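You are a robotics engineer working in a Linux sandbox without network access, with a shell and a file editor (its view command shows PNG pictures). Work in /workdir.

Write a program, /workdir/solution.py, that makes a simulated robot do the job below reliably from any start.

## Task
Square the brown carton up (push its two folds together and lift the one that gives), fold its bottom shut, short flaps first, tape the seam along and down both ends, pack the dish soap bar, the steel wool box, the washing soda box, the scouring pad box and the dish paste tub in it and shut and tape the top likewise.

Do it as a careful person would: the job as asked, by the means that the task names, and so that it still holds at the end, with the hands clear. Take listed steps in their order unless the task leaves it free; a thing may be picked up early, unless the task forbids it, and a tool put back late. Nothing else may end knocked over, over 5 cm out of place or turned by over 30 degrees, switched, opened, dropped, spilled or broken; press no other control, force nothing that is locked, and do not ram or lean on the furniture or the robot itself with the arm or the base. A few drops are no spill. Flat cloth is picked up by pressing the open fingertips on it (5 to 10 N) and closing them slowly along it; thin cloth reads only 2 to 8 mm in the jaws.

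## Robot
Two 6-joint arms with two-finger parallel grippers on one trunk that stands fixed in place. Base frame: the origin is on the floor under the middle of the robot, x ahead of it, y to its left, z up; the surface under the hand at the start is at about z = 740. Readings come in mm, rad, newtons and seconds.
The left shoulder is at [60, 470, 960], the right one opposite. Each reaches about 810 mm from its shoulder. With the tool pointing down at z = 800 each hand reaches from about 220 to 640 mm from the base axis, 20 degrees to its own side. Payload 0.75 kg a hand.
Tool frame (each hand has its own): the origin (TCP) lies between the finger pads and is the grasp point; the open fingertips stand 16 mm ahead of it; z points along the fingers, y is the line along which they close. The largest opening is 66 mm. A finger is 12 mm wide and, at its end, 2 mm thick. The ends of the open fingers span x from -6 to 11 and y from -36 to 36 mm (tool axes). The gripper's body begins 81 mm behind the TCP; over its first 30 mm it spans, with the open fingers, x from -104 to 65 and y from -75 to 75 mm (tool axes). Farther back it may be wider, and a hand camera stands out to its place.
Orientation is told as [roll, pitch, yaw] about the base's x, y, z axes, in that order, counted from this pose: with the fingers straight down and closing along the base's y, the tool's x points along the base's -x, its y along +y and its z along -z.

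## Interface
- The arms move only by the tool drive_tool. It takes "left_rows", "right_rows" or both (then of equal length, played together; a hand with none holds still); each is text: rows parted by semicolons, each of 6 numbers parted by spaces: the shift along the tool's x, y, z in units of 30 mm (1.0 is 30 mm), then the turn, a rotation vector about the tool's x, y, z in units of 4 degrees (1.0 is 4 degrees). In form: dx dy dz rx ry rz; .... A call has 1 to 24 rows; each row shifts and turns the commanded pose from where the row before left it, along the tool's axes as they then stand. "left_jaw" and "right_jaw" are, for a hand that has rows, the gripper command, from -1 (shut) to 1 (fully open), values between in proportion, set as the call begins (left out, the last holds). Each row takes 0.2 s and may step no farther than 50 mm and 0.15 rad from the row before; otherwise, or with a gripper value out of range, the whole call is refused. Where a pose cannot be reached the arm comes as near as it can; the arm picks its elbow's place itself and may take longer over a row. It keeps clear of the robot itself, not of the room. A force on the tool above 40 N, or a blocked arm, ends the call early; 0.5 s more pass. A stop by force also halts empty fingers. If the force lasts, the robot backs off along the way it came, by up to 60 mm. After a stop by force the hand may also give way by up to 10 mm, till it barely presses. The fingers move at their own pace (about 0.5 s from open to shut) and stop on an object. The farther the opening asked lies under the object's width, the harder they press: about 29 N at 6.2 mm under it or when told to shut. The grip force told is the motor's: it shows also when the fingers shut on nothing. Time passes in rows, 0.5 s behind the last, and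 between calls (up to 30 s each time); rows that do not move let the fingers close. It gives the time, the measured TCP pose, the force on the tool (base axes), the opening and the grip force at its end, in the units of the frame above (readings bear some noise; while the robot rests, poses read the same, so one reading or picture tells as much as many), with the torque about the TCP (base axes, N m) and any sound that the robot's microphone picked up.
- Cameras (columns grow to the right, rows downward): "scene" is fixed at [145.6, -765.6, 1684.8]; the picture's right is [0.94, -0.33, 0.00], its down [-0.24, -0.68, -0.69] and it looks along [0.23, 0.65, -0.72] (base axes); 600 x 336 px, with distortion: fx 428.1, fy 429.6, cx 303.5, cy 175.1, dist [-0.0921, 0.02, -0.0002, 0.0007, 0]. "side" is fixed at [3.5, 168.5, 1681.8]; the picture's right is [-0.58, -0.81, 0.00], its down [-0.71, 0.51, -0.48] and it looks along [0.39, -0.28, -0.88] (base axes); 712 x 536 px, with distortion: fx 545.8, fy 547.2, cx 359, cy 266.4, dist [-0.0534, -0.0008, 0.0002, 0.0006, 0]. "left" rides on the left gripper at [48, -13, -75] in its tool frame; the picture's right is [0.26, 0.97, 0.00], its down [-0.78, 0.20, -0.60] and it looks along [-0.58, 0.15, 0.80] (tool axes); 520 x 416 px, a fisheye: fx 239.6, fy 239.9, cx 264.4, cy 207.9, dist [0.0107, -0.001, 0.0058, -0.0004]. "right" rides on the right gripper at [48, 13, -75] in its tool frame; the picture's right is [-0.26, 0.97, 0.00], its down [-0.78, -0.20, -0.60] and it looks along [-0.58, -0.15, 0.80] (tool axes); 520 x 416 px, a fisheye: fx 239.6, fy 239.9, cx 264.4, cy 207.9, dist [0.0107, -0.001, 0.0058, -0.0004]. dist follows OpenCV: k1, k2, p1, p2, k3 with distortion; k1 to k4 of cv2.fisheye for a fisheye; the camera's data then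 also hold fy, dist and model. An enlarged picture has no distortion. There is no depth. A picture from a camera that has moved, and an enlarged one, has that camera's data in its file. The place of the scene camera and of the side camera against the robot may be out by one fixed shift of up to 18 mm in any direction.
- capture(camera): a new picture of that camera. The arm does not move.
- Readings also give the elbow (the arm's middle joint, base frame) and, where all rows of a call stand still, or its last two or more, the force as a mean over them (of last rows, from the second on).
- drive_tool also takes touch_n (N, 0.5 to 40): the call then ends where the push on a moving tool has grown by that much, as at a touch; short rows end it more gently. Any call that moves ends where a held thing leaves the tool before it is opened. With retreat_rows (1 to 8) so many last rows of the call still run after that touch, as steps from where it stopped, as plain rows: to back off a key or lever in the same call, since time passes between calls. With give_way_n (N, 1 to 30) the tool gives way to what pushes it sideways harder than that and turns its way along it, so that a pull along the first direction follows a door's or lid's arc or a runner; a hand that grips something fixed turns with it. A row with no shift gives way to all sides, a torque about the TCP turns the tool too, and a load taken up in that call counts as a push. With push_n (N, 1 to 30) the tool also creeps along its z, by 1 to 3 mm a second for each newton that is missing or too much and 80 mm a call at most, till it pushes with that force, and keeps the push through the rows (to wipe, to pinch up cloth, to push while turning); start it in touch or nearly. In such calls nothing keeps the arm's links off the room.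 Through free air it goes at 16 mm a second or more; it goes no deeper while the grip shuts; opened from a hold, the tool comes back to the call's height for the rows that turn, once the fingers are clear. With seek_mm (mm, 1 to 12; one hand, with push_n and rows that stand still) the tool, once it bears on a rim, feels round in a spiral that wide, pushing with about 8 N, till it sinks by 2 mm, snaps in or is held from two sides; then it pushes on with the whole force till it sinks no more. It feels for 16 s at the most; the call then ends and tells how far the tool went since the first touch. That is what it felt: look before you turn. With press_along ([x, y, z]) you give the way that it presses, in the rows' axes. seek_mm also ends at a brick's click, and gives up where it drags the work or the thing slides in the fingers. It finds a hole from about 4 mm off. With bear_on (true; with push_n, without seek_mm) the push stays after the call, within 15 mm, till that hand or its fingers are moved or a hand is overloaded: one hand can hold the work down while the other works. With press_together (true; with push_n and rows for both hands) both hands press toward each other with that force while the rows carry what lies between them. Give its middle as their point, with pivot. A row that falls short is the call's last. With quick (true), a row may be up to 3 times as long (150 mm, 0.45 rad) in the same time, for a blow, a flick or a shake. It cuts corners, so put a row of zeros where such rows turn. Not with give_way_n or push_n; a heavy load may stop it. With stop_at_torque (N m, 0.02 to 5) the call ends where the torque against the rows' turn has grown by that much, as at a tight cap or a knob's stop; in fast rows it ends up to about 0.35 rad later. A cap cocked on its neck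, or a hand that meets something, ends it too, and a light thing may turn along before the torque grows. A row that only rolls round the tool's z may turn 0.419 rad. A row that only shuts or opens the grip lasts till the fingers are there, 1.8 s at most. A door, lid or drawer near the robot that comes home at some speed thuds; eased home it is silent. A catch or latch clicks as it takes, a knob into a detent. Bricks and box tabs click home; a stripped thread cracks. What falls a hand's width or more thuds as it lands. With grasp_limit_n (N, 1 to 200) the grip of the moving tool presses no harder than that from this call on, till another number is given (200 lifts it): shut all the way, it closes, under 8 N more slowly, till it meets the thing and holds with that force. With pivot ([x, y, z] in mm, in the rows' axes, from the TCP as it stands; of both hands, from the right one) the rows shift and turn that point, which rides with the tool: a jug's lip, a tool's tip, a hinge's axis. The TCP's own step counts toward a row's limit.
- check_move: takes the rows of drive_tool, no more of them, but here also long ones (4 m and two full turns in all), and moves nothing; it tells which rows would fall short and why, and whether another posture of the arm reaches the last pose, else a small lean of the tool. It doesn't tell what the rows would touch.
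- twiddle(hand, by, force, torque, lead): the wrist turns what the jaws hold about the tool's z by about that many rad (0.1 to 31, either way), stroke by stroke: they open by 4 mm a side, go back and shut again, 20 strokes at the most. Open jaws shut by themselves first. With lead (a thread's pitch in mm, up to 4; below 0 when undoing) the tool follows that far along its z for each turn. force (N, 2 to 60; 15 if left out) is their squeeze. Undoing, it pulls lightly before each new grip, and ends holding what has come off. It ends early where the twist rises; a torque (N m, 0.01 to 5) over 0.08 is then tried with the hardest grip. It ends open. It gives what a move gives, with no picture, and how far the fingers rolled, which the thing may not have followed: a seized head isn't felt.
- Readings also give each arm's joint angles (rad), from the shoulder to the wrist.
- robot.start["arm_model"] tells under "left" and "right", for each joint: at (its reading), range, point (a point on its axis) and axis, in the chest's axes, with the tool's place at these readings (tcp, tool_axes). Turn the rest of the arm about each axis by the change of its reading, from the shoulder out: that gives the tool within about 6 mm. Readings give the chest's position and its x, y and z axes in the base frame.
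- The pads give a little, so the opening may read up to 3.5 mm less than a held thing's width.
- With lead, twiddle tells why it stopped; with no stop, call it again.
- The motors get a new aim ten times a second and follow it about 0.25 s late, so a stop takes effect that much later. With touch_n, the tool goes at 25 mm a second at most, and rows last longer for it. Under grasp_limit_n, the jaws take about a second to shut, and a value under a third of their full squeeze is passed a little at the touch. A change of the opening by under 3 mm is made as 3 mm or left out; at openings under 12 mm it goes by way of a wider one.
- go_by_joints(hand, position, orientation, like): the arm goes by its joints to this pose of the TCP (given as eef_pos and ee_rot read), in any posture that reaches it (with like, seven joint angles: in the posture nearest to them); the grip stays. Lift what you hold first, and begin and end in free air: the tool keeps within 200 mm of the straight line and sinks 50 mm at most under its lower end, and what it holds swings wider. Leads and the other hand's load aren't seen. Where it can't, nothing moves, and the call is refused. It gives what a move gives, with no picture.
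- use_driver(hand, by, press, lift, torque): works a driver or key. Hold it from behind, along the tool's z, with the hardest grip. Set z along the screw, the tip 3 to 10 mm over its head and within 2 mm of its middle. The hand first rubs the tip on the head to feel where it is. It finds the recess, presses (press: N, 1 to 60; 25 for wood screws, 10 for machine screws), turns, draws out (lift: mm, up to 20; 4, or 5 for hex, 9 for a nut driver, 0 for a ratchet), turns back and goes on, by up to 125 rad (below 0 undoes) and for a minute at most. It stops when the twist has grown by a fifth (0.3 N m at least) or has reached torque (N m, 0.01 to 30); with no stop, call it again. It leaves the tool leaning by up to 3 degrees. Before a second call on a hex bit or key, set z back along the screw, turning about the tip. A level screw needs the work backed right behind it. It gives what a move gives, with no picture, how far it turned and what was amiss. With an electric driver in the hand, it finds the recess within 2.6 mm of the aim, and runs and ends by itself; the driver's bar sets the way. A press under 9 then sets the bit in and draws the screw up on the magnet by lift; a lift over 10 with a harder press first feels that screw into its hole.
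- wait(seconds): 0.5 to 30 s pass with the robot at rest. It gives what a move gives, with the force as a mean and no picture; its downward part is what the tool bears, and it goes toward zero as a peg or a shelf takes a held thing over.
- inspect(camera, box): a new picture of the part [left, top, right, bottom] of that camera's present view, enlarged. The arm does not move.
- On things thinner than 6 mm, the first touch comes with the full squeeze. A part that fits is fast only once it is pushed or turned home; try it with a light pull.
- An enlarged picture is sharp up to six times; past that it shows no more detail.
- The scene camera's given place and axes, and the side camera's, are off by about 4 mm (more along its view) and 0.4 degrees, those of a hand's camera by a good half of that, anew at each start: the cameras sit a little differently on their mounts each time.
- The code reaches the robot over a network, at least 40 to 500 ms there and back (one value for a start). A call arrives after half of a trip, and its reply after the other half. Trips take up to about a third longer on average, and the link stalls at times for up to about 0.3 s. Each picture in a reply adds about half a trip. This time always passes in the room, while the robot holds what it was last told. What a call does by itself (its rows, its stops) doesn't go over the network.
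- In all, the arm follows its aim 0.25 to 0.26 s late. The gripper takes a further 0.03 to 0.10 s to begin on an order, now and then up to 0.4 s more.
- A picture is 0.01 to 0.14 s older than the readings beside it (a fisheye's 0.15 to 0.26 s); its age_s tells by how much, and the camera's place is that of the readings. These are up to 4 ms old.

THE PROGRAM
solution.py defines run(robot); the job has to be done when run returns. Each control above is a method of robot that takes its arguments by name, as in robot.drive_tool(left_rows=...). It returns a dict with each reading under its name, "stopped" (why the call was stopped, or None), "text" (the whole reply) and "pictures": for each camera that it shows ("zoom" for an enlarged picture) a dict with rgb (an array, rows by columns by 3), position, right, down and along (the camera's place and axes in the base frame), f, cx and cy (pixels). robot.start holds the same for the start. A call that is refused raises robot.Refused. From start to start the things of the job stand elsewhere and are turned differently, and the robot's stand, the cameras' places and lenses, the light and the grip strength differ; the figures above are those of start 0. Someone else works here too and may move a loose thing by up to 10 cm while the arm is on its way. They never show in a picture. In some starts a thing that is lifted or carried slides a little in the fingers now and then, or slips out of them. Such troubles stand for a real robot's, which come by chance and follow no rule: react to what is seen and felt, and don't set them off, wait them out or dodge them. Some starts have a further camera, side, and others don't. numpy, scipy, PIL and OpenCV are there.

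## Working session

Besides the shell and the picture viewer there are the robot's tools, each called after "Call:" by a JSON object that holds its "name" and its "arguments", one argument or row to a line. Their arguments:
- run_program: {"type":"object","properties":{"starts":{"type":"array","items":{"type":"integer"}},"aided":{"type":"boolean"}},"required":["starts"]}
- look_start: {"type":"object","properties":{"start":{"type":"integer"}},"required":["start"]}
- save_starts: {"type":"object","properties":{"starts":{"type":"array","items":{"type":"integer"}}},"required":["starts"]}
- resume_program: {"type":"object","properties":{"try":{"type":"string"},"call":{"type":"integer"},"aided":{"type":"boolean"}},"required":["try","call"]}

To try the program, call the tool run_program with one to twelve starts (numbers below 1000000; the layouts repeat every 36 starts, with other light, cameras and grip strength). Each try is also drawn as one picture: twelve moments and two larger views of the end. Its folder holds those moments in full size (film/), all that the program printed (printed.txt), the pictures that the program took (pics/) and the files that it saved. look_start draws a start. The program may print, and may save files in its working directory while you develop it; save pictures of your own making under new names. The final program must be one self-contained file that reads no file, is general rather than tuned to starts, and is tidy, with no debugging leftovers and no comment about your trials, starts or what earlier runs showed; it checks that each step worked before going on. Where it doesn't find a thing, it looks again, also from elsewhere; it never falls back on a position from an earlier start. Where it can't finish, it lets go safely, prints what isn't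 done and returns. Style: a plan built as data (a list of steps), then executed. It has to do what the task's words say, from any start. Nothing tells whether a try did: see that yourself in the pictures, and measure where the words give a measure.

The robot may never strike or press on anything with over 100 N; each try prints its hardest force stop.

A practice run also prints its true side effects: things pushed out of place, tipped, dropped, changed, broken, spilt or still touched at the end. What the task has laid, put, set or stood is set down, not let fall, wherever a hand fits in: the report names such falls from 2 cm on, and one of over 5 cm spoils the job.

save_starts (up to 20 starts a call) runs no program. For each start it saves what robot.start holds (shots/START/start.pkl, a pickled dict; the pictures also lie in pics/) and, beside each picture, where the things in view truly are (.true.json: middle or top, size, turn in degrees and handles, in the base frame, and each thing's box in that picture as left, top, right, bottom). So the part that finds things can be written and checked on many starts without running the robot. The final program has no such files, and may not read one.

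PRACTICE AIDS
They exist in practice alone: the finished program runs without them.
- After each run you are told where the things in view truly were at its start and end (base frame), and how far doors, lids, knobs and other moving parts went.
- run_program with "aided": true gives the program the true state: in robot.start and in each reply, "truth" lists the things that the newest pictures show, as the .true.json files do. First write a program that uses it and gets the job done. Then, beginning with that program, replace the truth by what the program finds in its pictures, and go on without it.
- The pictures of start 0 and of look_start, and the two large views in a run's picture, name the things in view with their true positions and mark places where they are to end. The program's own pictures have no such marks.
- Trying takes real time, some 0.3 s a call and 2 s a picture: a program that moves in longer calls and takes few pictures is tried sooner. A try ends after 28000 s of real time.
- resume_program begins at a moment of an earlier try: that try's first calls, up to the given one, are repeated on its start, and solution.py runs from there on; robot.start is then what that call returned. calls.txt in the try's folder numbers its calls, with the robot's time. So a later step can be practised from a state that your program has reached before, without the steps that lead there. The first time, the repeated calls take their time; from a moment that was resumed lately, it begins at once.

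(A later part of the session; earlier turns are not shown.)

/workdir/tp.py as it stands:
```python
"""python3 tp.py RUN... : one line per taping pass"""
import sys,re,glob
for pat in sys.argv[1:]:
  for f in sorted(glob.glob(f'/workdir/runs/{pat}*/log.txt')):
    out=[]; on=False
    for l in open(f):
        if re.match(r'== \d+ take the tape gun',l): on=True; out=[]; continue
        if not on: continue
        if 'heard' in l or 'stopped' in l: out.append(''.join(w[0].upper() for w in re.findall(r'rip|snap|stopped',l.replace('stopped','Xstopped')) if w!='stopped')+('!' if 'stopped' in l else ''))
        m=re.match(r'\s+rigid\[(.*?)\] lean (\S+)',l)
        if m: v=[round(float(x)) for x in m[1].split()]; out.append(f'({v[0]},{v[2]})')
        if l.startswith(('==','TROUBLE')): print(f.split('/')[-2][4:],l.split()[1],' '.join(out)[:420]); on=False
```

```bash
cd /workdir && grep TROUBLE runs/073*/log.txt | cut -c1-260 && python3 tp.py 073 && wc -l src/*
```

```text
runs/073_start514/log.txt:TROUBLE in 11 see the bottom taped without gaps : the tape has gaps call 342 t=735
runs/073_start514/log.txt:TROUBLE in 11 see the bottom taped without gaps : the tape has gaps call 436 t=918
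runs/073_start514/log.txt:TROUBLE in 7 fold the long bottom flaps : the long flaps are not held down call 459 t=961
runs/073_start514/log.txt:TROUBLE in 7 fold the long bottom flaps : a move was stopped: stopped in row 17 (left hand): the force on the tool passed its limit at 41 N (the readings are from after the stop); the commanded pose is now the measured one call 473 t=
runs/073_start545/log.txt:TROUBLE in 11 see the bottom taped without gaps : the tape has gaps call 318 t=691
runs/073_start545/log.txt:TROUBLE in 11 see the bottom taped without gaps : the tape has gaps call 412 t=879
runs/073_start545/log.txt:TROUBLE in 11 see the bottom taped without gaps : the tape has gaps call 508 t=1071
runs/073_start545/log.txt:TROUBLE in 27 put the tape gun back : the fingers do not get round the handle of the tape gun call 849 t=1751
runs/073_start849/log.txt:TROUBLE in 2 clear the work area : the dish soap bar was not found or does not stay in the fingers call 264 t=615
runs/073_start849/log.txt:TROUBLE in 2 clear the work area : the dish soap bar was not found or does not stay in the fingers call 439 t=1094
runs/073_start849/log.txt:TROUBLE in 2 clear the work area : the dish soap bar was not found or does not stay in the fingers call 613 t=1581
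runs/073_start904/log.txt:TROUBLE in 15 pack the scouring pad box at the right end : a move was stopped: stopped in row 5 (right hand): the held thing left the tool; the commanded pose is now the measured one call 331 t=704
runs/073_start932/log.txt:TROUBLE in 11 see the bottom taped without gaps : the tape has gaps call 294 t=584
runs/073_start932/log.txt:TROUBLE in 11 see the bottom taped without gaps : the tape has gaps call 387 t=751
runs/073_start932/log.txt:TROUBLE in 11 see the bottom taped without gaps : the tape has gaps call 478 t=917
runs/073_start932/log.txt:TROUBLE in 26 see the top taped without gaps : the tape has gaps call 802 t=1500
runs/073_start932/log.txt:TROUBLE in 26 see the top taped without gaps : the tape has gaps call 905 t=1685
runs/073_start955/log.txt:TROUBLE in 20 fold the short top flaps : a short flap still stands call 424 t=845
runs/073_start955/log.txt:TROUBLE in 22 fold the long top flaps : the long flaps are not held down call 493 t=995
runs/073_start955/log.txt:TROUBLE in 22 fold the long top flaps : the long flaps are not held down call 517 t=1042
runs/073_start955/log.txt:TROUBLE in 22 fold the long top flaps : the long flaps are not held down call 540 t=1085
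start514 9 (-128,-75) R (-85,-39) RRR (-61,11) (-99,36) R (-41,10) RR RR (51,9) R (124,-2) (148,2) R (111,-18) R (109,-61) S (212,-32)
start514 9 (-129,-76) R (-87,-38) RR (-59,10) (-98,34) RR (-41,10) RR R (45,9) RR R (124,-4) (148,2) R (110,-20) R (109,-58) S (212,-30)
start545 9 (-134,-69) R (-81,-46) RRR (-73,1) (-96,24) R (-41,10) RR RR (51,10) RR R (119,-4) (137,-3) R (108,-19) (107,-60) S (220,-26)
start545 9 (-135,-70) R (-84,-46) RRR (-78,-2) (-98,24) R (-37,11) RR RR (48,10) RR R (121,-6) (136,-8) R (108,-18) R (107,-59) S (218,-24)
start545 9 (-135,-70) R (-83,-47) RRR (-78,-4) (-98,20) R (-37,10) RR R (48,10) RR R (118,-5) (135,-4) R (110,-18) R (108,-59) S (220,-22)
start545 24 (-137,-73) RSR (-90,-39) RR (-66,10) (-99,31) R (-40,8) RR R (44,8) RR R (117,-7) (138,-8) R (108,-18) RSR (106,-57) S (218,-24)
start769 9 (-128,-76) R (-83,-40) RR (-69,5) (-99,30) R (-41,10) RR RR (48,8) RR R (127,-5) (147,-1) R (107,-19) R (106,-61) S (211,-31)
start769 24 (-127,-73) RSR (-90,-45) RR (-86,-2) (-97,24) R (-40,12) RR RR (46,10) RR R (126,-3) (146,-5) R (105,-18) SRR (104,-58) S (214,-27)
start794 9 (-126,-73) R (-85,-40) RR (-71,4) (-100,29) R (-38,11) RR RR (52,9) R R (123,-5) (143,4) R (107,-18) R (105,-59) S (215,-32)
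start794 24 (-122,-73) RSR (-90,-45) RR (-86,-4) (-97,24) R (-38,11) RR RR (51,10) R R (122,-5) (142,-3) R (107,-15) RSR (105,-57) S (215,-28)
start810 9 (-132,-60) R (-79,-47) RRR (-73,-4) (-98,22) R (-37,13) RR RR (55,12) R R (124,-3) (137,-3) R (107,-16) (106,-57) S (225,-20)
start810 24 (-129,-62) RSR (-84,-47) RRR (-80,-6) (-98,22) (-40,11) (-92,23) (-44,8) (-92,24) R (-45,7) RRR RR (50,4) RR (118,-4) (136,-4) SR (108,-18) RSR (108,-54) S (222,-26)
start861 9 (-132,-62) R (-80,-43) RRR (-72,-1) (-98,25) R (-43,11) RR RR (47,9) R RR (112,1) (137,-5) R (106,-15) R (106,-56) S (225,-20)
start861 24 (-130,-61) RSR (-86,-41) RR (-83,-3) (-99,28) R (-41,11) RR R (42,4) RR R (110,0) (133,-6) SR (108,-13) RSR (108,-55) S (224,-21)
start878 9 (-133,-60) R (-83,-46) RRR (-79,-4) (-96,23) R (-42,11) RR RR (43,9) RR R (114,4) (136,-4) R (108,-18) R (108,-55) S (225,-20)
start878 24 (-130,-64) RSR (-90,-43) RRR (-86,-2) (-100,25) R (-38,11) RR RR (43,10) RR R (117,-1) (138,2) R (108,-19) SR (107,-54) R S (224,-26)
start904 9 (-132,-63) R (-84,-43) RRR (-78,-2) (-95,24) R (-46,11) RR R (43,10) RR R (120,-4) (141,-3) R (110,-17) R (107,-61) S (219,-24)
start904 24 (-129,-62) RSR (-91,-48) RR (-87,-2) (-101,23) R (-40,13) RR RR (44,12) RR (118,5) (141,6) R (108,-19) SR (106,-57) R S (221,-31)
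start932 9 (-130,-63) R (-82,-49) RRR (-78,-4) (-96,21) R (-39,11) RR RR (51,10) RR R (126,-1) (144,6) R (110,-22) (109,-57) S (220,-28)
start932 9 (-130,-64) R (-81,-47) RRR (-76,-4) (-98,24) R (-38,12) RR R (47,11) RR R (123,-1) (144,5) R (109,-21) (108,-58) S (218,-28)
start932 9 (-129,-63) R (-82,-49) RRR (-76,-4) (-96,21) R (-37,12) RR R (49,11) RR R (123,0) (144,6) R (109,-21) (108,-57) S (218,-29)
start932 24 (-129,-63) RSR (-88,-46) RRR (-84,-2) (-97,24) R (-39,12) RR RR (47,11) RR R (117,1) (140,3) R (109,-19) SR (109,-55) R S (218,-31)
start932 24 (-130,-63) RSR (-86,-49) RR (-86,-12) (-97,22) R (-40,12) RR R (51,12) RR R (120,1) (142,4) R (110,-20) SR (109,-55) R S (222,-30)
start932 24 (-130,-62) RSR (-87,-51) RR (-87,-14) (-96,20) R (-38,12) RR RR (53,11) RR R (119,3) (143,6) R (109,-22) SR (108,-56) R S (221,-30)
start955 9 (-131,-66) R (-81,-46) RRR (-76,-3) (-94,22) R (-40,12) RR R (50,11) RR R (122,-3) (143,2) R (107,-18) (106,-58) S (219,-26)
start972 9 (-132,-60) R (-84,-46) RRR (-79,-3) (-98,22) R (-38,12) RR R (45,11) RR R (122,-1) (139,-1) R (109,-22) (108,-57) S (222,-28)
start972 24 (-134,-62) RSR (-87,-48) RRR (-83,-4) (-101,26) R (-42,13) RR R (43,11) R R (120,-1) (142,-1) R (106,-12) RSR (105,-58) R S (221,-16)
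  125 src/a_geometry.py
   98 src/b_arms.py
  201 src/c_rig.py
  162 src/d_shapes.py
  165 src/e_views.py
   82 src/f_calibrate.py
  178 src/g_eyes.py
  405 src/m_job.py
  325 src/n_gun.py
  209 src/o_pack.py
   94 src/z_plan.py
 2044 total
```

```bash
cd /workdir && cat src/n_gun.py
```

```text
# ---------------------------------------------------------------- the tape gun

END_GRIP, MID_GRIP = -165, -113                        # places along the handle
READY_YAW = 62
HANGING_DIP = {ON_FLAPS: 36, ON_BOTTOM: 41}            # the steeper the fingers cross the handle, the firmer they hold it


def on_handle(gun, s, dip, lift=0):
    return way(gun.at(s, HANDLE_SIDE, 768 + lift), pointing(gun.yaw, dip))


def see_gun(job, guess, hand="right"):
    job.gun = job.eyes.gun(guess, hand, job.hinge + 110 if job.hinge else 860)


def drag(rig, hand, touch, slide, newtons):
    """Press a fingertip on a thing's top and slide the thing over the table."""
    arm = rig.arms[hand]
    for turned in (25, 15, 0):
        R = on_edge(bearing(touch - arm.shoulder) + turned, 46)
        if all(arm.reaches(way(place, R), 578) for place in (touch, touch + slide)):
            break
    back = 110 * Z - 60 * unit(at_height(R[:, 2], 0))
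    rig.go(hand, way(touch + back, R), way(touch + 25 * Z, R), jaw=0)
    rig.settle(hand)
    rig.go(hand, way(touch + 3 * Z, R), way(touch - 2 * Z, R, -newtons * Z), step=6, hold=1)
    rig.go(hand, way(touch - 2 * Z + slide, R, newtons * (0.5 * unit(slide) - Z)), step=6, hold=1)
    rig.go(hand, way(touch + slide + 20 * Z, R), way(touch + slide + back, R), step=20)


def handle_distance(job, gun):
    return np.hypot(*(gun.at(HANDLE_END, HANDLE_SIDE, 0) - job.rig.arms["right"].shoulder)[:2])


def nearer(gun):
    """The gun a little nearer to the right arm, without coming into the carton's room."""
    return Spot(gun.centre - 4 * (heading(READY_YAW) if gun.centre[0] > 600 else Y), gun.yaw)


def draw_gun_nearer(job):
    """Where the right hand cannot get round the handle, the left drags the gun by a fingertip over its weight."""
    shoulder, reach = at_height(job.rig.arms["left"].shoulder, 797), 731
    for _ in range(4):
        goal = job.gun
        while handle_distance(job, goal) > 700:
            goal = nearer(goal)
        start, end = (gun.at(-22, -11, 797) - shoulder for gun in (job.gun, goal))
        touch, beyond = capped(start, reach), np.linalg.norm(start) - reach
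        if handle_distance(job, job.gun) < 728 or beyond > 45:
            return
        slide = -(beyond + 8) * unit(start) if beyond > 8 else capped(end, reach) - touch
        job.rig.park("right")
        drag(job.rig, "left", shoulder + touch, slide, 7)
        job.note("dragged", at=job.gun.at(-60, 0, 780))
        see_gun(job, Spot(job.gun.centre + slide, job.gun.yaw), "left")
        job.rig.park("left")


def swing_handle(job, yaw):
    """Hook a finger round the end of the handle and swing the gun about its roll."""
    rig, gun, side = job.rig, job.gun, np.sign(job.gun.yaw - yaw)

    def hooked(angle, slack=0, lift=0):
        corner = Spot(gun.centre, angle).at(HANDLE_END, HANDLE_SIDE - 10 * side, 772 + lift)
        for ease in np.linspace(0, 1, 11):
            azimuth, dip = min(angle, 62) - 24 * ease, 48 - 16 * ease
            if side < 0:
                azimuth = min(angle, 70) - 20 * ease
            waypoint = way(corner + 12 * heading(azimuth if side > 0 else angle) + side * (31 - slack) * heading(azimuth + 90),
                           pointing(azimuth, dip))
            if rig.arms["right"].reaches(waypoint, 572 + 16 * ease):
                break
        return waypoint

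    rig.go("right", shifted(hooked(gun.yaw, 10), vec(-60, -50, 95)), hooked(gun.yaw, 10, 35), jaw=66)
    rig.settle("right")
    rig.go("right", hooked(gun.yaw, 10), step=10)
    rig.go("right", *[hooked(angle) for angle in np.linspace(gun.yaw, yaw, 6)], step=8, hold=1)
    job.note("swung", at=gun.at(-60, 0, 780))
    rig.go("right", hooked(yaw, 15), shifted(hooked(yaw, 15), vec(-10, -10, 35)), shifted(hooked(yaw, 15), vec(-60, -50, 95)), step=20)
    see_gun(job, Spot(gun.centre, yaw))


def take_handle(job, s, dip):
    rig, gun = job.rig, job.gun
    rig.go("right", shifted(on_handle(gun, s, dip), 130 * Z - 50 * gun.along), on_handle(gun, s, dip, 35), jaw=56)
    rig.settle("right")
    require(rig.reach_down("right", on_handle(gun, s, dip)), "the fingers do not get round the handle of the tape gun")
    rig.grip("right", 0, grasp_limit_n=200)
    job.note("gripped", at=gun.at(-60, 0, 780))
    require_handle(job)


def require_handle(job):
    require(15 < job.rig.opening("right") < 30, "the handle of the tape gun is not in the fingers")


def let_handle_go(job):
    p, R, _ = job.rig.aim("right")
    job.rig.go("right", (p, R, NO_PUSH), jaw=56, hold=2)
    job.held = job.put_down = None
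    job.rig.go("right", (p + 45 * Z - 15 * R[:, 2], R, NO_PUSH), (p + 120 * Z - 60 * R[:, 2], R, NO_PUSH), step=20)


def handle_dip(job, gun, s):
    """The steepest dip at which the right hand reaches that place on the handle, if any."""
    return next((dip for dip in range(48, 35, -2) if job.rig.arms["right"].reaches(on_handle(gun, s, dip), 580)), None)


def slide_gun(job, goal):
    """Take the gun by the end of its handle and slide it over the table."""
    start = job.gun
    take_handle(job, END_GRIP, handle_dip(job, start, END_GRIP))
    stages = [start.toward(goal, share) for share in np.linspace(0.25, 1, 4)]
    job.rig.go("right", *[on_handle(gun, END_GRIP, handle_dip(job, gun, END_GRIP) or 36, 2) for gun in stages],
               step=8, spin=3, hold=1)
    let_handle_go(job)
    see_gun(job, goal)


def can_lift(job, gun, stretch):
    return gun.yaw < READY_YAW + 10 and job.rig.arms["right"].stretch(*on_handle(gun, MID_GRIP, 47)[:2]) < stretch


def ready_place(job):
    gun = Spot(job.gun.centre, min(job.gun.yaw, READY_YAW))
    while not can_lift(job, gun, 526):
        gun = nearer(gun)
    return gun


def lay_gun_ready(job):
    """Bring the gun to lie so that the right hand can lift it by the middle of its handle."""
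    for _ in range(6):
        if can_lift(job, job.gun, 542):
            return
        if job.gun.yaw < READY_YAW + 10 and handle_dip(job, job.gun, END_GRIP):
            slide_gun(job, ready_place(job))
        else:
            swing_handle(job, min(READY_YAW, job.gun.yaw - 8))
    raise Trouble("the tape gun does not come within reach")


def make_gun_ready(job):
    see_gun(job, job.gun)
    draw_gun_nearer(job)
    lay_gun_ready(job)
    job.rig.park()


def take_gun(job):
    """Lift the gun by its handle and let it swing plumb between the fingers."""
    rig = job.rig
    see_gun(job, job.gun)
    lay_gun_ready(job)
    take_handle(job, MID_GRIP, 47)
    gun, hanging = job.gun, job.lane().at(215, -90, 1075)
    pivot = gun.local(rig.tip("right", TIP - 3 * Z))
    lift = [way(gun.at(MID_GRIP - back, HANDLE_SIDE, z), pointing(gun.yaw, dip), carried * Z)
            for back, z, dip, carried in ((0, 768, 47, 0), (12, 790, 47, 3), (45, 880, 46, 3), (85, 1000, 42, 5), (105, 1050, 38, 5))]

    def lower_again():
        rig.go("right", *[stage for stage in lift[::-1] if stage[0][2] < rig.pose("right")[0][2] + 10], step=8, spin=3, hold=1)
        let_handle_go(job)

    job.put_down = lower_again
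    rig.go("right", *lift[1:], step=10, spin=3, hold=1)
    require(rig.lag("right")[2] > -40, "the tape gun does not come up")
    rig.go("right", way(hanging, pointing(job.box.yaw - 90, HANGING_DIP[job.hinge]), 5 * Z), step=10, spin=3, hold=3)
    rig.grip("right", 0, grasp_limit_n=14)
    hold_lid(job, 72)
    rig.grip("right", 0, grasp_limit_n=200)
    rig.arms["right"].trim = np.zeros(6)
    down = unit(rig.pose("right")[1].T @ -Z * [1, 0, 1])
    axes = np.c_[down, Y, np.cross(down, Y)]
    job.held, job.put_down = (TIP - 3 * Z - axes @ vec(pivot[0], HANDLE_SIDE, pivot[2]), axes), lambda: break_off_taping(job)
    require_handle(job)
    job.held = job.eyes.held_gun(*job.held)
    job.note("plumb", at=hanging - 100 * Z)
    require(lid_is_held(job), "the long flaps are not held down")


def roller(job):
    """Where on the lane, and how high above the lid's hinges, the roller is if the gun has not given in the fingers."""
    (p, R), (origin, axes) = job.rig.pose("right"), job.held
    return job.lane().local(p + R @ (origin + axes @ ROLLER)) - job.hinge * Z


def rolling(job, s, z, lean, forward=0, up=0, t=0):
    """A waypoint with the held gun's roller on the lane, the handle leaning forward and the roller pushing so."""
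    lane, (origin, axes) = job.lane(), job.held
    along = -Z * cos(lean) - lane.along * sin(lean)
    R = np.c_[along, np.cross(lane.across, along), lane.across] @ axes.T
    p, R, push = way(lane.at(s, t, job.hinge + z), R, forward * lane.along + (up + 1) * Z, origin + axes @ ROLLER)
    return p, R, push + wrench(R, origin + axes @ GUN_WEIGHT_AT, 5 * Z)


def tape_seam(job):
    """Roll the gun up the near end wall, along the seam and down the far end wall, and tear the tape off."""
    rig, aside = job.rig, np.zeros(3)

    def roll(*stages, step=5):
        """Keeps the roller to the seam, and tells how many rips of unrolling tape were heard."""
        rig.sounds = ""
        rig.go("right", *[shifted(rolling(job, *stage), aside) for stage in stages], step=step, spin=3, hold=2)
        aside[:] = capped(aside - 0.6 * roller(job)[1] * job.lane().across, 15)
        job.note("roll %d %d" % stages[-1][:2], at=job.lane().at(stages[-1][0], 0, job.hinge + 50), size=400)
        require_handle(job)
        return rig.sounds.count("rip")

    def hover(*stages):
        roll(*stages, step=9)
        aside[:] = 0
        rig.settle("right")

    def up_near_wall():
        """The handle is pried against the fingers to press the roller on the wall."""
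        rips = 0
        for pry, enough in ((28, 2), (38, 1), (48, 1)):
            hover((-136, -15, 12), (-133, -66, 6))
            pressed = [(pry - 116, z, lean - pry / 4, 6, 2, -pry / 6) for z, lean in ((-57, 11), (-45, 12), (-34, 15), (-10, 24))]
            rips += roll((-120, -63, 6), *pressed[:2], step=6) + roll(*pressed[2:])
            if rips >= enough:
                return

    def along_top(rips, *stages):
        """Press the roller on the lid and run it through the places, each with its lean."""
        for more in (0, 2, 4):
            if more:
                roll(*[(s, 24, lean) for s, lean in stages[::-1]], step=8)
            if roll(*[(s, 12 - 2 * more, lean, 2, -np.interp(lean, [25, 42], [10, 7]) - more) for s, lean in stages], step=6) >= rips:
                return
        raise Trouble("no tape comes off the roll")

    def down_far_wall():
        """The gun lies nearly level and pushes the roller on the wall by its length."""
        hover((134, 10, 62), (136, -12, 82))
        roll((120, -12, 82), (106, -14, 82, -7), step=7)
        z = -14
        for _ in range(3):
            if roller(job)[2] > -46:
                z -= min(roller(job)[2] + 54, 45)
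                roll((106, z, 82, -7, -2))

    rig.go("right", rolling(job, 150, 35, 15, t=-70), rolling(job, -40, 35, 18, t=-60), rolling(job, -142, 25, 18), step=15, spin=3)
    up_near_wall()
    roll((-123, -4, 22), (-120, 24, 22), (-95, 26, 21), step=7)
    aside[:] = 0
    rig.settle("right")
    along_top(1, (-93, 21), (-45, 11))
    rig.go("left", on_lid(job, 55, -9, 18), on_lid(job, 45, 48, 18), on_lid(job, 45, 50, 2, 8), step=10, hold=1)
    along_top(2, (-45, 11), (-20, 12), (35, 26))
    along_top(1, (35, 26), (85, 40), (100, 44))
    with suppress(Trouble):
        down_far_wall()
    roll((150, -50, 55), (215, -20, 20), step=8)
    job.flaps = SHUT
    rig.go("left", on_lid(job, 45, 50, 20), on_lid(job, 20, 110, 90), step=20)
    rig.park("left")


def break_off_taping(job):
    """Bring the gun clear of the carton from wherever the taping stopped, and lay it down."""
    s, t, z = roller(job)
    if s < 160:
        clear = (150, z, 55) if s > 100 else (1.2 * s, 35, np.interp(s, [0, 120], [15, 45]))
        job.rig.go("right", rolling(job, *clear, t=t), rolling(job, 200, 35, 18, t=-60), step=10, spin=3)
    lay_gun_down(job)


def lay_gun_down(job):
    """Stand the gun on its roller and let it lean over till it lies where it was taken."""
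    rig, gun = job.rig, job.gun
    if not job.held:
        return
    origin, axes = job.held
    length = np.linalg.norm((origin + axes @ ROLLER - TIP) * [1, 0, 1])
    hang = np.degrees(np.arctan2(axes[2, 0], axes[0, 0]))

    def lowering(ahead, height, dip, carried):
        return way(gun.at(MID_GRIP + ahead, HANDLE_SIDE, height), pointing(gun.yaw, dip), carried * Z)

    def propped(tilt):
        return TABLE + 10 + length * cos(tilt) + 25 * sin(tilt)

    def let_it_lie():
        rig.go("right", lowering(0, 850, 28, 3), lowering(0, 800, 42, 3), lowering(0, 768, 47, 1), step=7, spin=3, hold=2)
        let_handle_go(job)

    rig.go("right", lowering(-20, TABLE + length + 70, hang, 5), lowering(35, TABLE + length + 45, hang - 22, 5), step=12, spin=3)
    rig.go("right", lowering(45, propped(24), hang - 20, 4), step=6, spin=3, hold=1)
    job.put_down = let_it_lie
    rig.go("right", lowering(0, propped(42), 10, 3), step=6, spin=3, hold=1)
    let_it_lie()
    see_gun(job, gun)


def check_tape(job):
    job.see_box(job.box, SHUT, (50, 89, 50, 89))
    views = job.eyes.from_aside(HANDS) + job.eyes.look("right", job.box.at(-60, 0, job.hinge), ((-45, 48, 280),), job.hinge + 60)
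    job.rig.park()
    left, seam, right = job.eyes.tape_on(views, job.box, job.hinge)
    require(seam > 0.75 and min(left, right) > 0.6, "the tape has gaps")


def put_gun_back(job):
    """Slide the lying gun back to where it was found, and swing its handle back as far as the hand reaches."""
    home = job.gun_home
    yaw = next((yaw for yaw in home.yaw - np.arange(3, 16) if handle_distance(job, Spot(home.centre, yaw)) < 735), home.yaw - 16)
    see_gun(job, job.gun)
    for _ in range(5):
        gun, back = job.gun, Spot(home.centre, job.gun.yaw)
        if gun.near(Spot(home.centre, yaw), 26, 8):
            break
        if gun.near(back, 22, 90):
            swing_handle(job, yaw)
        elif gun.yaw < READY_YAW + 10 and handle_dip(job, gun, END_GRIP):
            slide_gun(job, next(goal for goal in (gun.toward(back, share) for share in np.linspace(1, 0, 21))
                                if handle_dip(job, goal, END_GRIP)))
        else:
            swing_handle(job, min(READY_YAW, gun.yaw - 8))
    job.rig.park()
    require(job.gun.near(home, 40, 25), "the tape gun is not back in its place")
```

```bash
cd /workdir && grep -n -i "tape\b\|contrast" runs/073_start514/log.txt | head -30; ls runs/073_start514 | head -80; cat runs/073_start514/printed.txt | tail -5
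```

```text
2:== 0 find the carton and the tape gun done at call 37 t=64
4:   eyes #45 tape gun: [620.98, 96.1, 90.87] 0.95 105
5:== 1 draw the tape gun nearer done at call 46 t=98
53:   eyes #219 tape gun: [621.12, 95.83, 90.94] 0.99 116
55:   eyes #227 tape gun: [614.35, 102.12, 65.15] 0.98 115
58:   eyes #236 tape gun: [598.91, 52.8, 62.03] 0.98 115
59:== 6 lay the tape gun ready for the bottom done at call 237 t=528
67:   eyes #272 tape gun: [599.31, 53.05, 62.04] 0.98 115
72:== 8 take the tape gun for the bottom done at call 286 t=616
104:== 9 tape the bottom done at call 325 t=701
105:   eyes #334 tape gun: [601.65, 53.49, 62.77] 0.98 115
106:== 10 lay the tape gun down after the bottom done at call 334 t=724
108:   eyes #342 tape: [[0.88, 0.84, 0.8], [-9.0, -9.0, -9.0]]
109:   eyes #342 tape: [[1.07, 0.76, 0.78, 0.74, 0.74, 0.81, 0.72, 0.72, 0.72, 0.65], [0.61, 0.59, 0.58, 0.59, 0.57, 0.56, -9.0, -9.0, -9.0, -9.0], [0.22, 0.31, 0.28, 0.31, 0.39, 0.37, 0.34, -9.0, -9.0, -9.0], [-9.0, -9.0, -9.0, -9.0, -9.0, -9.0, -9.0, -9.0, -9.0, -9.0]]
110:   eyes #342 tape: [[0.13, 0.09, 0.05], [-9.0, -9.0, -9.0]]
111:TROUBLE in 11 see the bottom taped without gaps : the tape has gaps call 342 t=735
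113:Could not see the bottom taped without gaps: the tape has gaps
115:   eyes #347 tape gun: [601.79, 53.07, 62.77] 0.98 115
116:== 6 lay the tape gun ready for the bottom done at call 348 t=743
121:   eyes #362 tape gun: [601.73, 53.26, 62.76] 0.97 114
126:== 8 take the tape gun for the bottom done at call 380 t=800
159:== 9 tape the bottom done at call 419 t=884
160:   eyes #428 tape gun: [607.07, 56.09, 62.85] 0.98 115
161:== 10 lay the tape gun down after the bottom done at call 428 t=907
163:   eyes #436 tape: [[0.97, 0.83, 0.87], [-9.0, -9.0, -9.0]]
164:   eyes #436 tape: [[1.16, 0.74, 0.74, 0.78, 0.74, 0.74, 0.75, 0.76, 0.71, 0.67], [0.6, 0.58, 0.57, 0.59, 0.56, 0.54, -9.0, -9.0, 0.32, 0.37], [0.19, 0.29, 0.28, 0.27, 0.34, 0.38, 0.31, -9.0, -9.0, -9.0], [-9.0, -9.0, -9.0, -9.0, -9.0, -9.0, -9.0, -9.0, -9.0, -9.0]]
165:   eyes #436 tape: [[0.1, 0.08, 0.05], [-9.0, -9.0, -9.0]]
166:TROUBLE in 11 see the bottom taped without gaps : the tape has gaps call 436 t=918
168:Could not see the bottom taped without gaps: the tape has gaps
170:   eyes #441 tape gun: [607.17, 56.02, 62.84] 0.98 115
043_n_dragged.png
084_n_taken.png
092_n_set_down.png
105_n_taken.png
109_n_set_down.png
120_n_taken.png
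126_n_set_down.png
145_n_taken.png
151_n_set_down.png
172_n_squeezed.png
177_n_up.png
197_n_pinched.png
212_n_over.png
224_n_swung.png
231_n_gripped.png
248_n_turned.png
254_n_right_folded.png
264_n_left_folded.png
268_n_held.png
277_n_gripped.png
286_n_plumb.png
290_n_roll_-133_-66.png
295_n_roll_-88_-45.png
297_n_roll_-88_-10.png
299_n_roll_-95_26.png
304_n_roll_-45_12.png
308_n_roll_35_12.png
311_n_roll_100_12.png
314_n_roll_136_-12.png
318_n_roll_106_-14.png
320_n_roll_106_-50.png
323_n_roll_215_-20.png
343_n_trouble.png
354_n_left_folded.png
358_n_held.png
371_n_gripped.png
380_n_plumb.png
384_n_roll_-133_-66.png
389_n_roll_-88_-45.png
391_n_roll_-88_-10.png
393_n_roll_-95_26.png
398_n_roll_-45_12.png
402_n_roll_35_12.png
405_n_roll_100_12.png
408_n_roll_136_-12.png
412_n_roll_106_-14.png
414_n_roll_106_-47.png
417_n_roll_215_-20.png
437_n_trouble.png
448_n_left_folded.png
452_n_held.png
460_n_trouble.png
471_n_left_folded.png
474_n_trouble.png
calls.txt
film
film.png
log.txt
pics
printed.txt
seen.pkl
solution.py
state_154.pkl
state_189.pkl
state_205.pkl
state_217.pkl
state_237.pkl
state_270.pkl
state_286.pkl
state_325.pkl
state_334.pkl
state_348.pkl
state_360.pkl
state_37.pkl
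state_380.pkl
state_419.pkl
state_428.pkl
state_442.pkl
state_46.pkl
undone: ['fold the long bottom flaps', 'take the tape gun for the bottom', 'tape the bottom']
```

```bash
cd /workdir && cat src/g_eyes.py; for s in 545 932 769 794 810 861 878 904 972 955; do echo $s; grep "tape: " runs/073_start$s/log.txt | awk 'NR%3==0' | cut -c1-200; done
```

```text
# ---------------------------------------------------------------- eyes
# A stance is where a camera looks from: azimuth off the arm's own line, dip, distance and roll.

ALL_ROUND = ((-38, 58, 360), (-10, 62, 340, 75), (0, 68, 380), (38, 58, 360), (0, 62, 340, -75), (0, 55, 240))
WORK_AREA, GUN_AREA, GOODS_AREA = vec(420, 40, 745), vec(660, 40, 770), vec(500, -200, 760)


class Eyes:
    """Finds things with the cameras on the hands."""

    def __init__(self, rig):
        self.rig = rig
        self.tints = {hand: [] for hand in HANDS}
        self.table_near = self.table_left = self.bare = None

    def picture(self, hand):
        view = View(self.rig.arms[hand], self.rig.angles(hand), self.rig.call("capture", camera=hand)["pictures"][hand])
        tint, brightness = view.table_colour() or (None, 180)
        if tint is not None:
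            self.tints[hand].append(tint)
        view.balance(np.median(self.tints[hand] or [TABLE_TINT], axis=0), brightness)
        return view

    def look(self, hand, target, stances, above=860):
        """Pictures of the target from as near the stances as the arm allows, the fingers above that height."""
        arm, views = self.rig.arms[hand], []
        for azimuth, dip, distance, *roll in stances:
            for dipped in sorted(range(30, 80, 3), key=lambda other: abs(other - dip)):
                waypoint = looking(hand, target, bearing(target - arm.shoulder) + SIDES[hand] * azimuth, dipped,
                                   max(distance, (above + 100 - target[2]) / sin(dipped)), *roll)
                if arm.reaches(waypoint, 560):
                    self.rig.go(hand, waypoint, jaw=66, step=40, spin=8, hold=2)
                    views.append(self.picture(hand))
                    break
        return views

    def from_aside(self, hands):
        self.rig.park(*hands)
        return [self.picture(hand) for hand in hands]

    def survey(self):
        """Look at the flat carton and the gun from many sides, to learn how the arms truly stand. Gives both."""
        arms = self.rig.arms
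        for target in (WORK_AREA, WORK_AREA + 40 * X, WORK_AREA + 50 * Y):
            views = self.from_aside(HANDS)
            for hand in HANDS:
                views += self.look(hand, target, ALL_ROUND) + self.look(hand, GUN_AREA, ((25, 45, 250), (0, 50, 330)))
                self.rig.park(hand)
            flat = search(views[2:6:2], lying_carton(2), "card", vec(*target[:2], 90), 180, range(-45, 46, 9), 20)[0]
            (flat,), _ = calibrate(views, arms, [(lying_carton(2), "card", flat)], rough=True)
            gun = search(views, lying_gun(), "red", vec(*GUN_AREA[:2], 90), 220, (-20, -10, 0, 10, 20), 10)[0]
            poses, agreeing = calibrate(views, arms, [(lying_carton(2), "card", flat), (lying_gun(), "red", gun)], rough=False)
            if agreeing > 0.65:
                bare = bare_table(views)
                self.table_near, self.table_left = MAP[bare.sum(1) > 25, 0, 0].min(), MAP[0, bare.sum(0) > 50, 1].max()
                self.note("survey", views, flat, gun, poses, agreeing, self.table_near, self.table_left)
                return [Spot(pose[:2], pose[2]) for pose in poses]
        raise Trouble("the flat carton and the tape gun were not found")

    def fit(self, name, views, model, colours, guess, spreads, span, turns):
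        """Fit a model, whose first three values are its pose, to the views. Gives how well it fits (0 to 1), and the values."""
        pose, step = guess[:3], max(7, span / 7)
        for reach, angles in ((span, turns), (1.5 * step, turns / 3)):
            pose = search(views, model(*guess[3:]), colours, pose, reach, np.linspace(-angles, angles, 7), step)[0]
            step = 5
        values, share, count = refine(views, lambda values: placed(model(*values[3:]), values[:3]), colours,
                                      np.r_[pose, guess[3:]], np.r_[20, 20, 10, spreads])
        self.note(name, views, values, share, count)
        return share * (count > 40), values

    def find(self, name, views, hands, above, model, colours, guess, variants=((),), spreads=()):
        """Find a thing near the guess in the views; failing that farther off, and then from elsewhere."""
        for stances in ((), ((20, 55, 330), (-25, 62, 340))):
            for hand in hands if stances else ():
                views = views[:len(views) * (hand != hands[0])] + self.look(hand, guess.at(0, 0, 790), stances, above)
                self.rig.park(hand)
            for span, turns in ((35, 9), (130, 30)):
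                best = 0, None
                for variant in variants:
                    if best[0] < 0.85:
                        fit = self.fit(name, views, model, colours, vec(*guess.centre[:2], guess.yaw, *variant), spreads, span, turns)
                        best = max(best, fit, key=lambda pair: pair[0])
                if best[0] > 0.65:
                    return Spot(best[1][:2], best[1][2]), best[1][3:]
        raise Trouble(f"the {name} was not found")

    def flat_carton(self, guess):
        return self.find("flat carton", self.from_aside(HANDS), HANDS, 860, lambda: lying_carton(2), "card", guess)[0]

    def tube(self, guess, folds):
        """The lying carton, and the angle between its walls, which is expected near one of the folds."""
        spot, (fold,) = self.find("lying carton", self.from_aside(HANDS), HANDS, 950, lying_carton, "card", guess,
                                  [[fold] for fold in folds], [15])
        return spot, fold

    def standing(self, guess, hinge, variants, hands):
        """The standing carton, and the angles of its upper flaps, which are expected near one of the variants."""
        spot, angles = self.find("standing carton", self.from_aside(hands), hands, hinge + 115,
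                                 lambda *angles: standing_carton(hinge, angles[:4], *angles[4:]), "card", guess,
                                 [(*flaps, 90, 0, 0) for flaps in variants], (10, 10, 10, 10, 3, 5, 5))
        return spot, angles[:4]

    def tape_on(self, views, box, hinge):
        """The shares of the left end, the seam and the right end that show tape, which is more orange than the card beside it."""
        faces = [(side * box.along, [box.at(side * HALF_LENGTH, 0, hinge - down) for down in (10, 29, 48)]) for side in (1, -1)]
        faces.insert(1, (Z, [box.at(s, 0, hinge + BOARD) for s in range(-90, 91, 20)]))
        shares = []
        for normal, points in faces:
            rows = np.array(points)[:, None] + np.outer([0, -45, 45], box.across)
            tints = [view.shades_at(rows) @ vec(1, -1, 0) for view in views if unit(view.eye - points[1]) @ normal > 0.3]
            contrast = np.ma.masked_invalid([tint[:, 0] - np.fmin(tint[:, 1], tint[:, 2]) for tint in tints] + [np.nan * rows[:, 0, 0]])
            shares.append(np.mean(contrast.max(0).filled(0) > 0.12))
            self.note("tape", views, contrast.filled(-9))
        return shares

    def gun(self, guess, hand, above):
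        views = self.look(hand, guess.at(-50, 0, 775), ((-10, 55, 300),), above)
        return self.find("tape gun", views, [hand], above, lying_gun, "red", guess)[0]

    def held_gun(self, origin, axes):
        """How the gun sits in the right hand, from a guess: a point of the gun is at origin + axes @ point."""
        views = [self.picture(hand) for hand in HANDS]
        p, R = self.rig.pose("right")

        def seated(values):
            spin = rot_exp(values[:3])
            return TIP + spin @ (origin - TIP) + values[3:], spin @ axes

        def model(values):
            at, turned = seated(values)
            return [p + (at + prism @ turned.T) @ R.T for prism in lying_gun()]

        fits = [refine(views, model, "red", vec(0, swing, 0, 0, 0, 0), vec(0.03, 0.15, 0.03, 8, 2, 8))
                for swing in (0, -0.08, 0.08, -0.2, 0.2)]
        values, share, count = max(fits, key=lambda fit: fit[2])
        self.note("held gun", views, values, share, count, p + R @ (seated(values)[0] + seated(values)[1] @ ROLLER))
        require(share > 0.3 and count > 30, "the tape gun is not seen hanging in the hand")
        return seated(values)

    def goods(self, wanted, others, above=860):
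        """Where the wanted goods lie, among the other solids."""
        found = {}
        for stances in (((0, 70, 300), (-40, 55, 280)), ((30, 60, 280), (-15, 50, 250))):
            views = sum((self.look("right", GOODS_AREA + x * X, stances, above) for x in (-130, 120)), [])
            self.bare = bare_table(views)
            for good in wanted:
                if good not in found:
                    known = [solid for other, pose in found.items() for solid in placed(other.shape(), pose)]
                    pose, score = spot_good(views, good, GOODS_AREA, 280, others + known)
                    self.note(good.name, views, pose, score)
                    if score > 0.6:
                        found[good] = pose
            if len(found) == len(wanted):
                break
        return {good: Spot(pose[:2], pose[2]) for good, pose in found.items()}

    def good(self, good, guess, others):
        """Look closely at one of the goods; gives nothing if it is not near the guess."""
        views = []
        for stance in ((-25, 58, 220), (-50, 50, 260), (10, 60, 260)):
            views += self.look("right", guess.at(0, 0, 770), [stance], 880)
            for span in (30, 120) if views else ():
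                pose, score = spot_good(views, good, guess.centre, span, others)
                self.note(good.name, views, pose, score)
                if score > 0.6:
                    return Spot(pose[:2], pose[2])

    def still_shows(self, good, spot):
        """Whether the good lies where it was seen, under the right hand."""
        views = [self.picture("right")]
        pose, score = spot_good(views, good, spot.centre, 12, [])
        self.note("last " + good.name, views, pose, score, pose[:2] - spot.centre[:2])
        return score > 0.5 and Spot(pose[:2], spot.yaw).near(spot, 7, 1)

    def note(self, tag, views, *facts):
        pass
545
   eyes #318 tape: [[0.11, 0.1, 0.04], [-9.0, -9.0, -9.0]]
   eyes #412 tape: [[0.09, 0.09, 0.06], [-9.0, -9.0, -9.0]]
   eyes #508 tape: [[0.11, 0.1, 0.06], [-9.0, -9.0, -9.0]]
   eyes #842 tape: [[0.16, 0.1, 0.15], [-9.0, -9.0, -9.0]]
932
   eyes #294 tape: [[0.08, 0.02, -0.02], [-9.0, -9.0, -9.0]]
   eyes #387 tape: [[0.04, 0.04, -0.01], [-9.0, -9.0, -9.0]]
   eyes #478 tape: [[0.05, 0.04, 0.01], [-9.0, -9.0, -9.0]]
   eyes #802 tape: [[0.19, 0.05, 0.07], [-9.0, -9.0, -9.0]]
   eyes #905 tape: [[0.16, 0.02, 0.09], [-9.0, -9.0, -9.0]]
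   eyes #998 tape: [[0.18, 0.03, 0.13], [-9.0, -9.0, -9.0]]
769
   eyes #355 tape: [[0.27, 0.27, 0.22], [-9.0, -9.0, -9.0]]
   eyes #660 tape: [[0.38, 0.24, 0.25], [-9.0, -9.0, -9.0]]
794
   eyes #333 tape: [[0.37, 0.32, 0.35], [-9.0, -9.0, -9.0]]
   eyes #639 tape: [[0.35, 0.25, 0.34], [-9.0, -9.0, -9.0]]
810
   eyes #317 tape: [[0.32, 0.29, 0.27], [-9.0, -9.0, -9.0]]
   eyes #648 tape: [[-0.01, 0.29, 0.27], [-9.0, -9.0, -9.0]]
861
   eyes #313 tape: [[0.31, 0.24, 0.24], [-9.0, -9.0, -9.0]]
   eyes #617 tape: [[0.25, 0.2, 0.28], [-9.0, -9.0, -9.0]]
878
   eyes #336 tape: [[0.35, 0.32, 0.29], [-9.0, -9.0, -9.0]]
   eyes #655 tape: [[0.32, 0.27, 0.38], [-9.0, -9.0, -9.0]]
904
   eyes #241 tape: [[0.25, 0.22, 0.22], [-9.0, -9.0, -9.0]]
   eyes #641 tape: [[0.32, 0.23, 0.31], [-9.0, -9.0, -9.0]]
972
   eyes #312 tape: [[0.35, 0.35, 0.32], [-9.0, -9.0, -9.0]]
   eyes #610 tape: [[0.32, 0.24, 0.34], [-9.0, -9.0, -9.0]]
955
   eyes #226 tape: [[0.36, 0.36, 0.29], [-9.0, -9.0, -9.0]]
```

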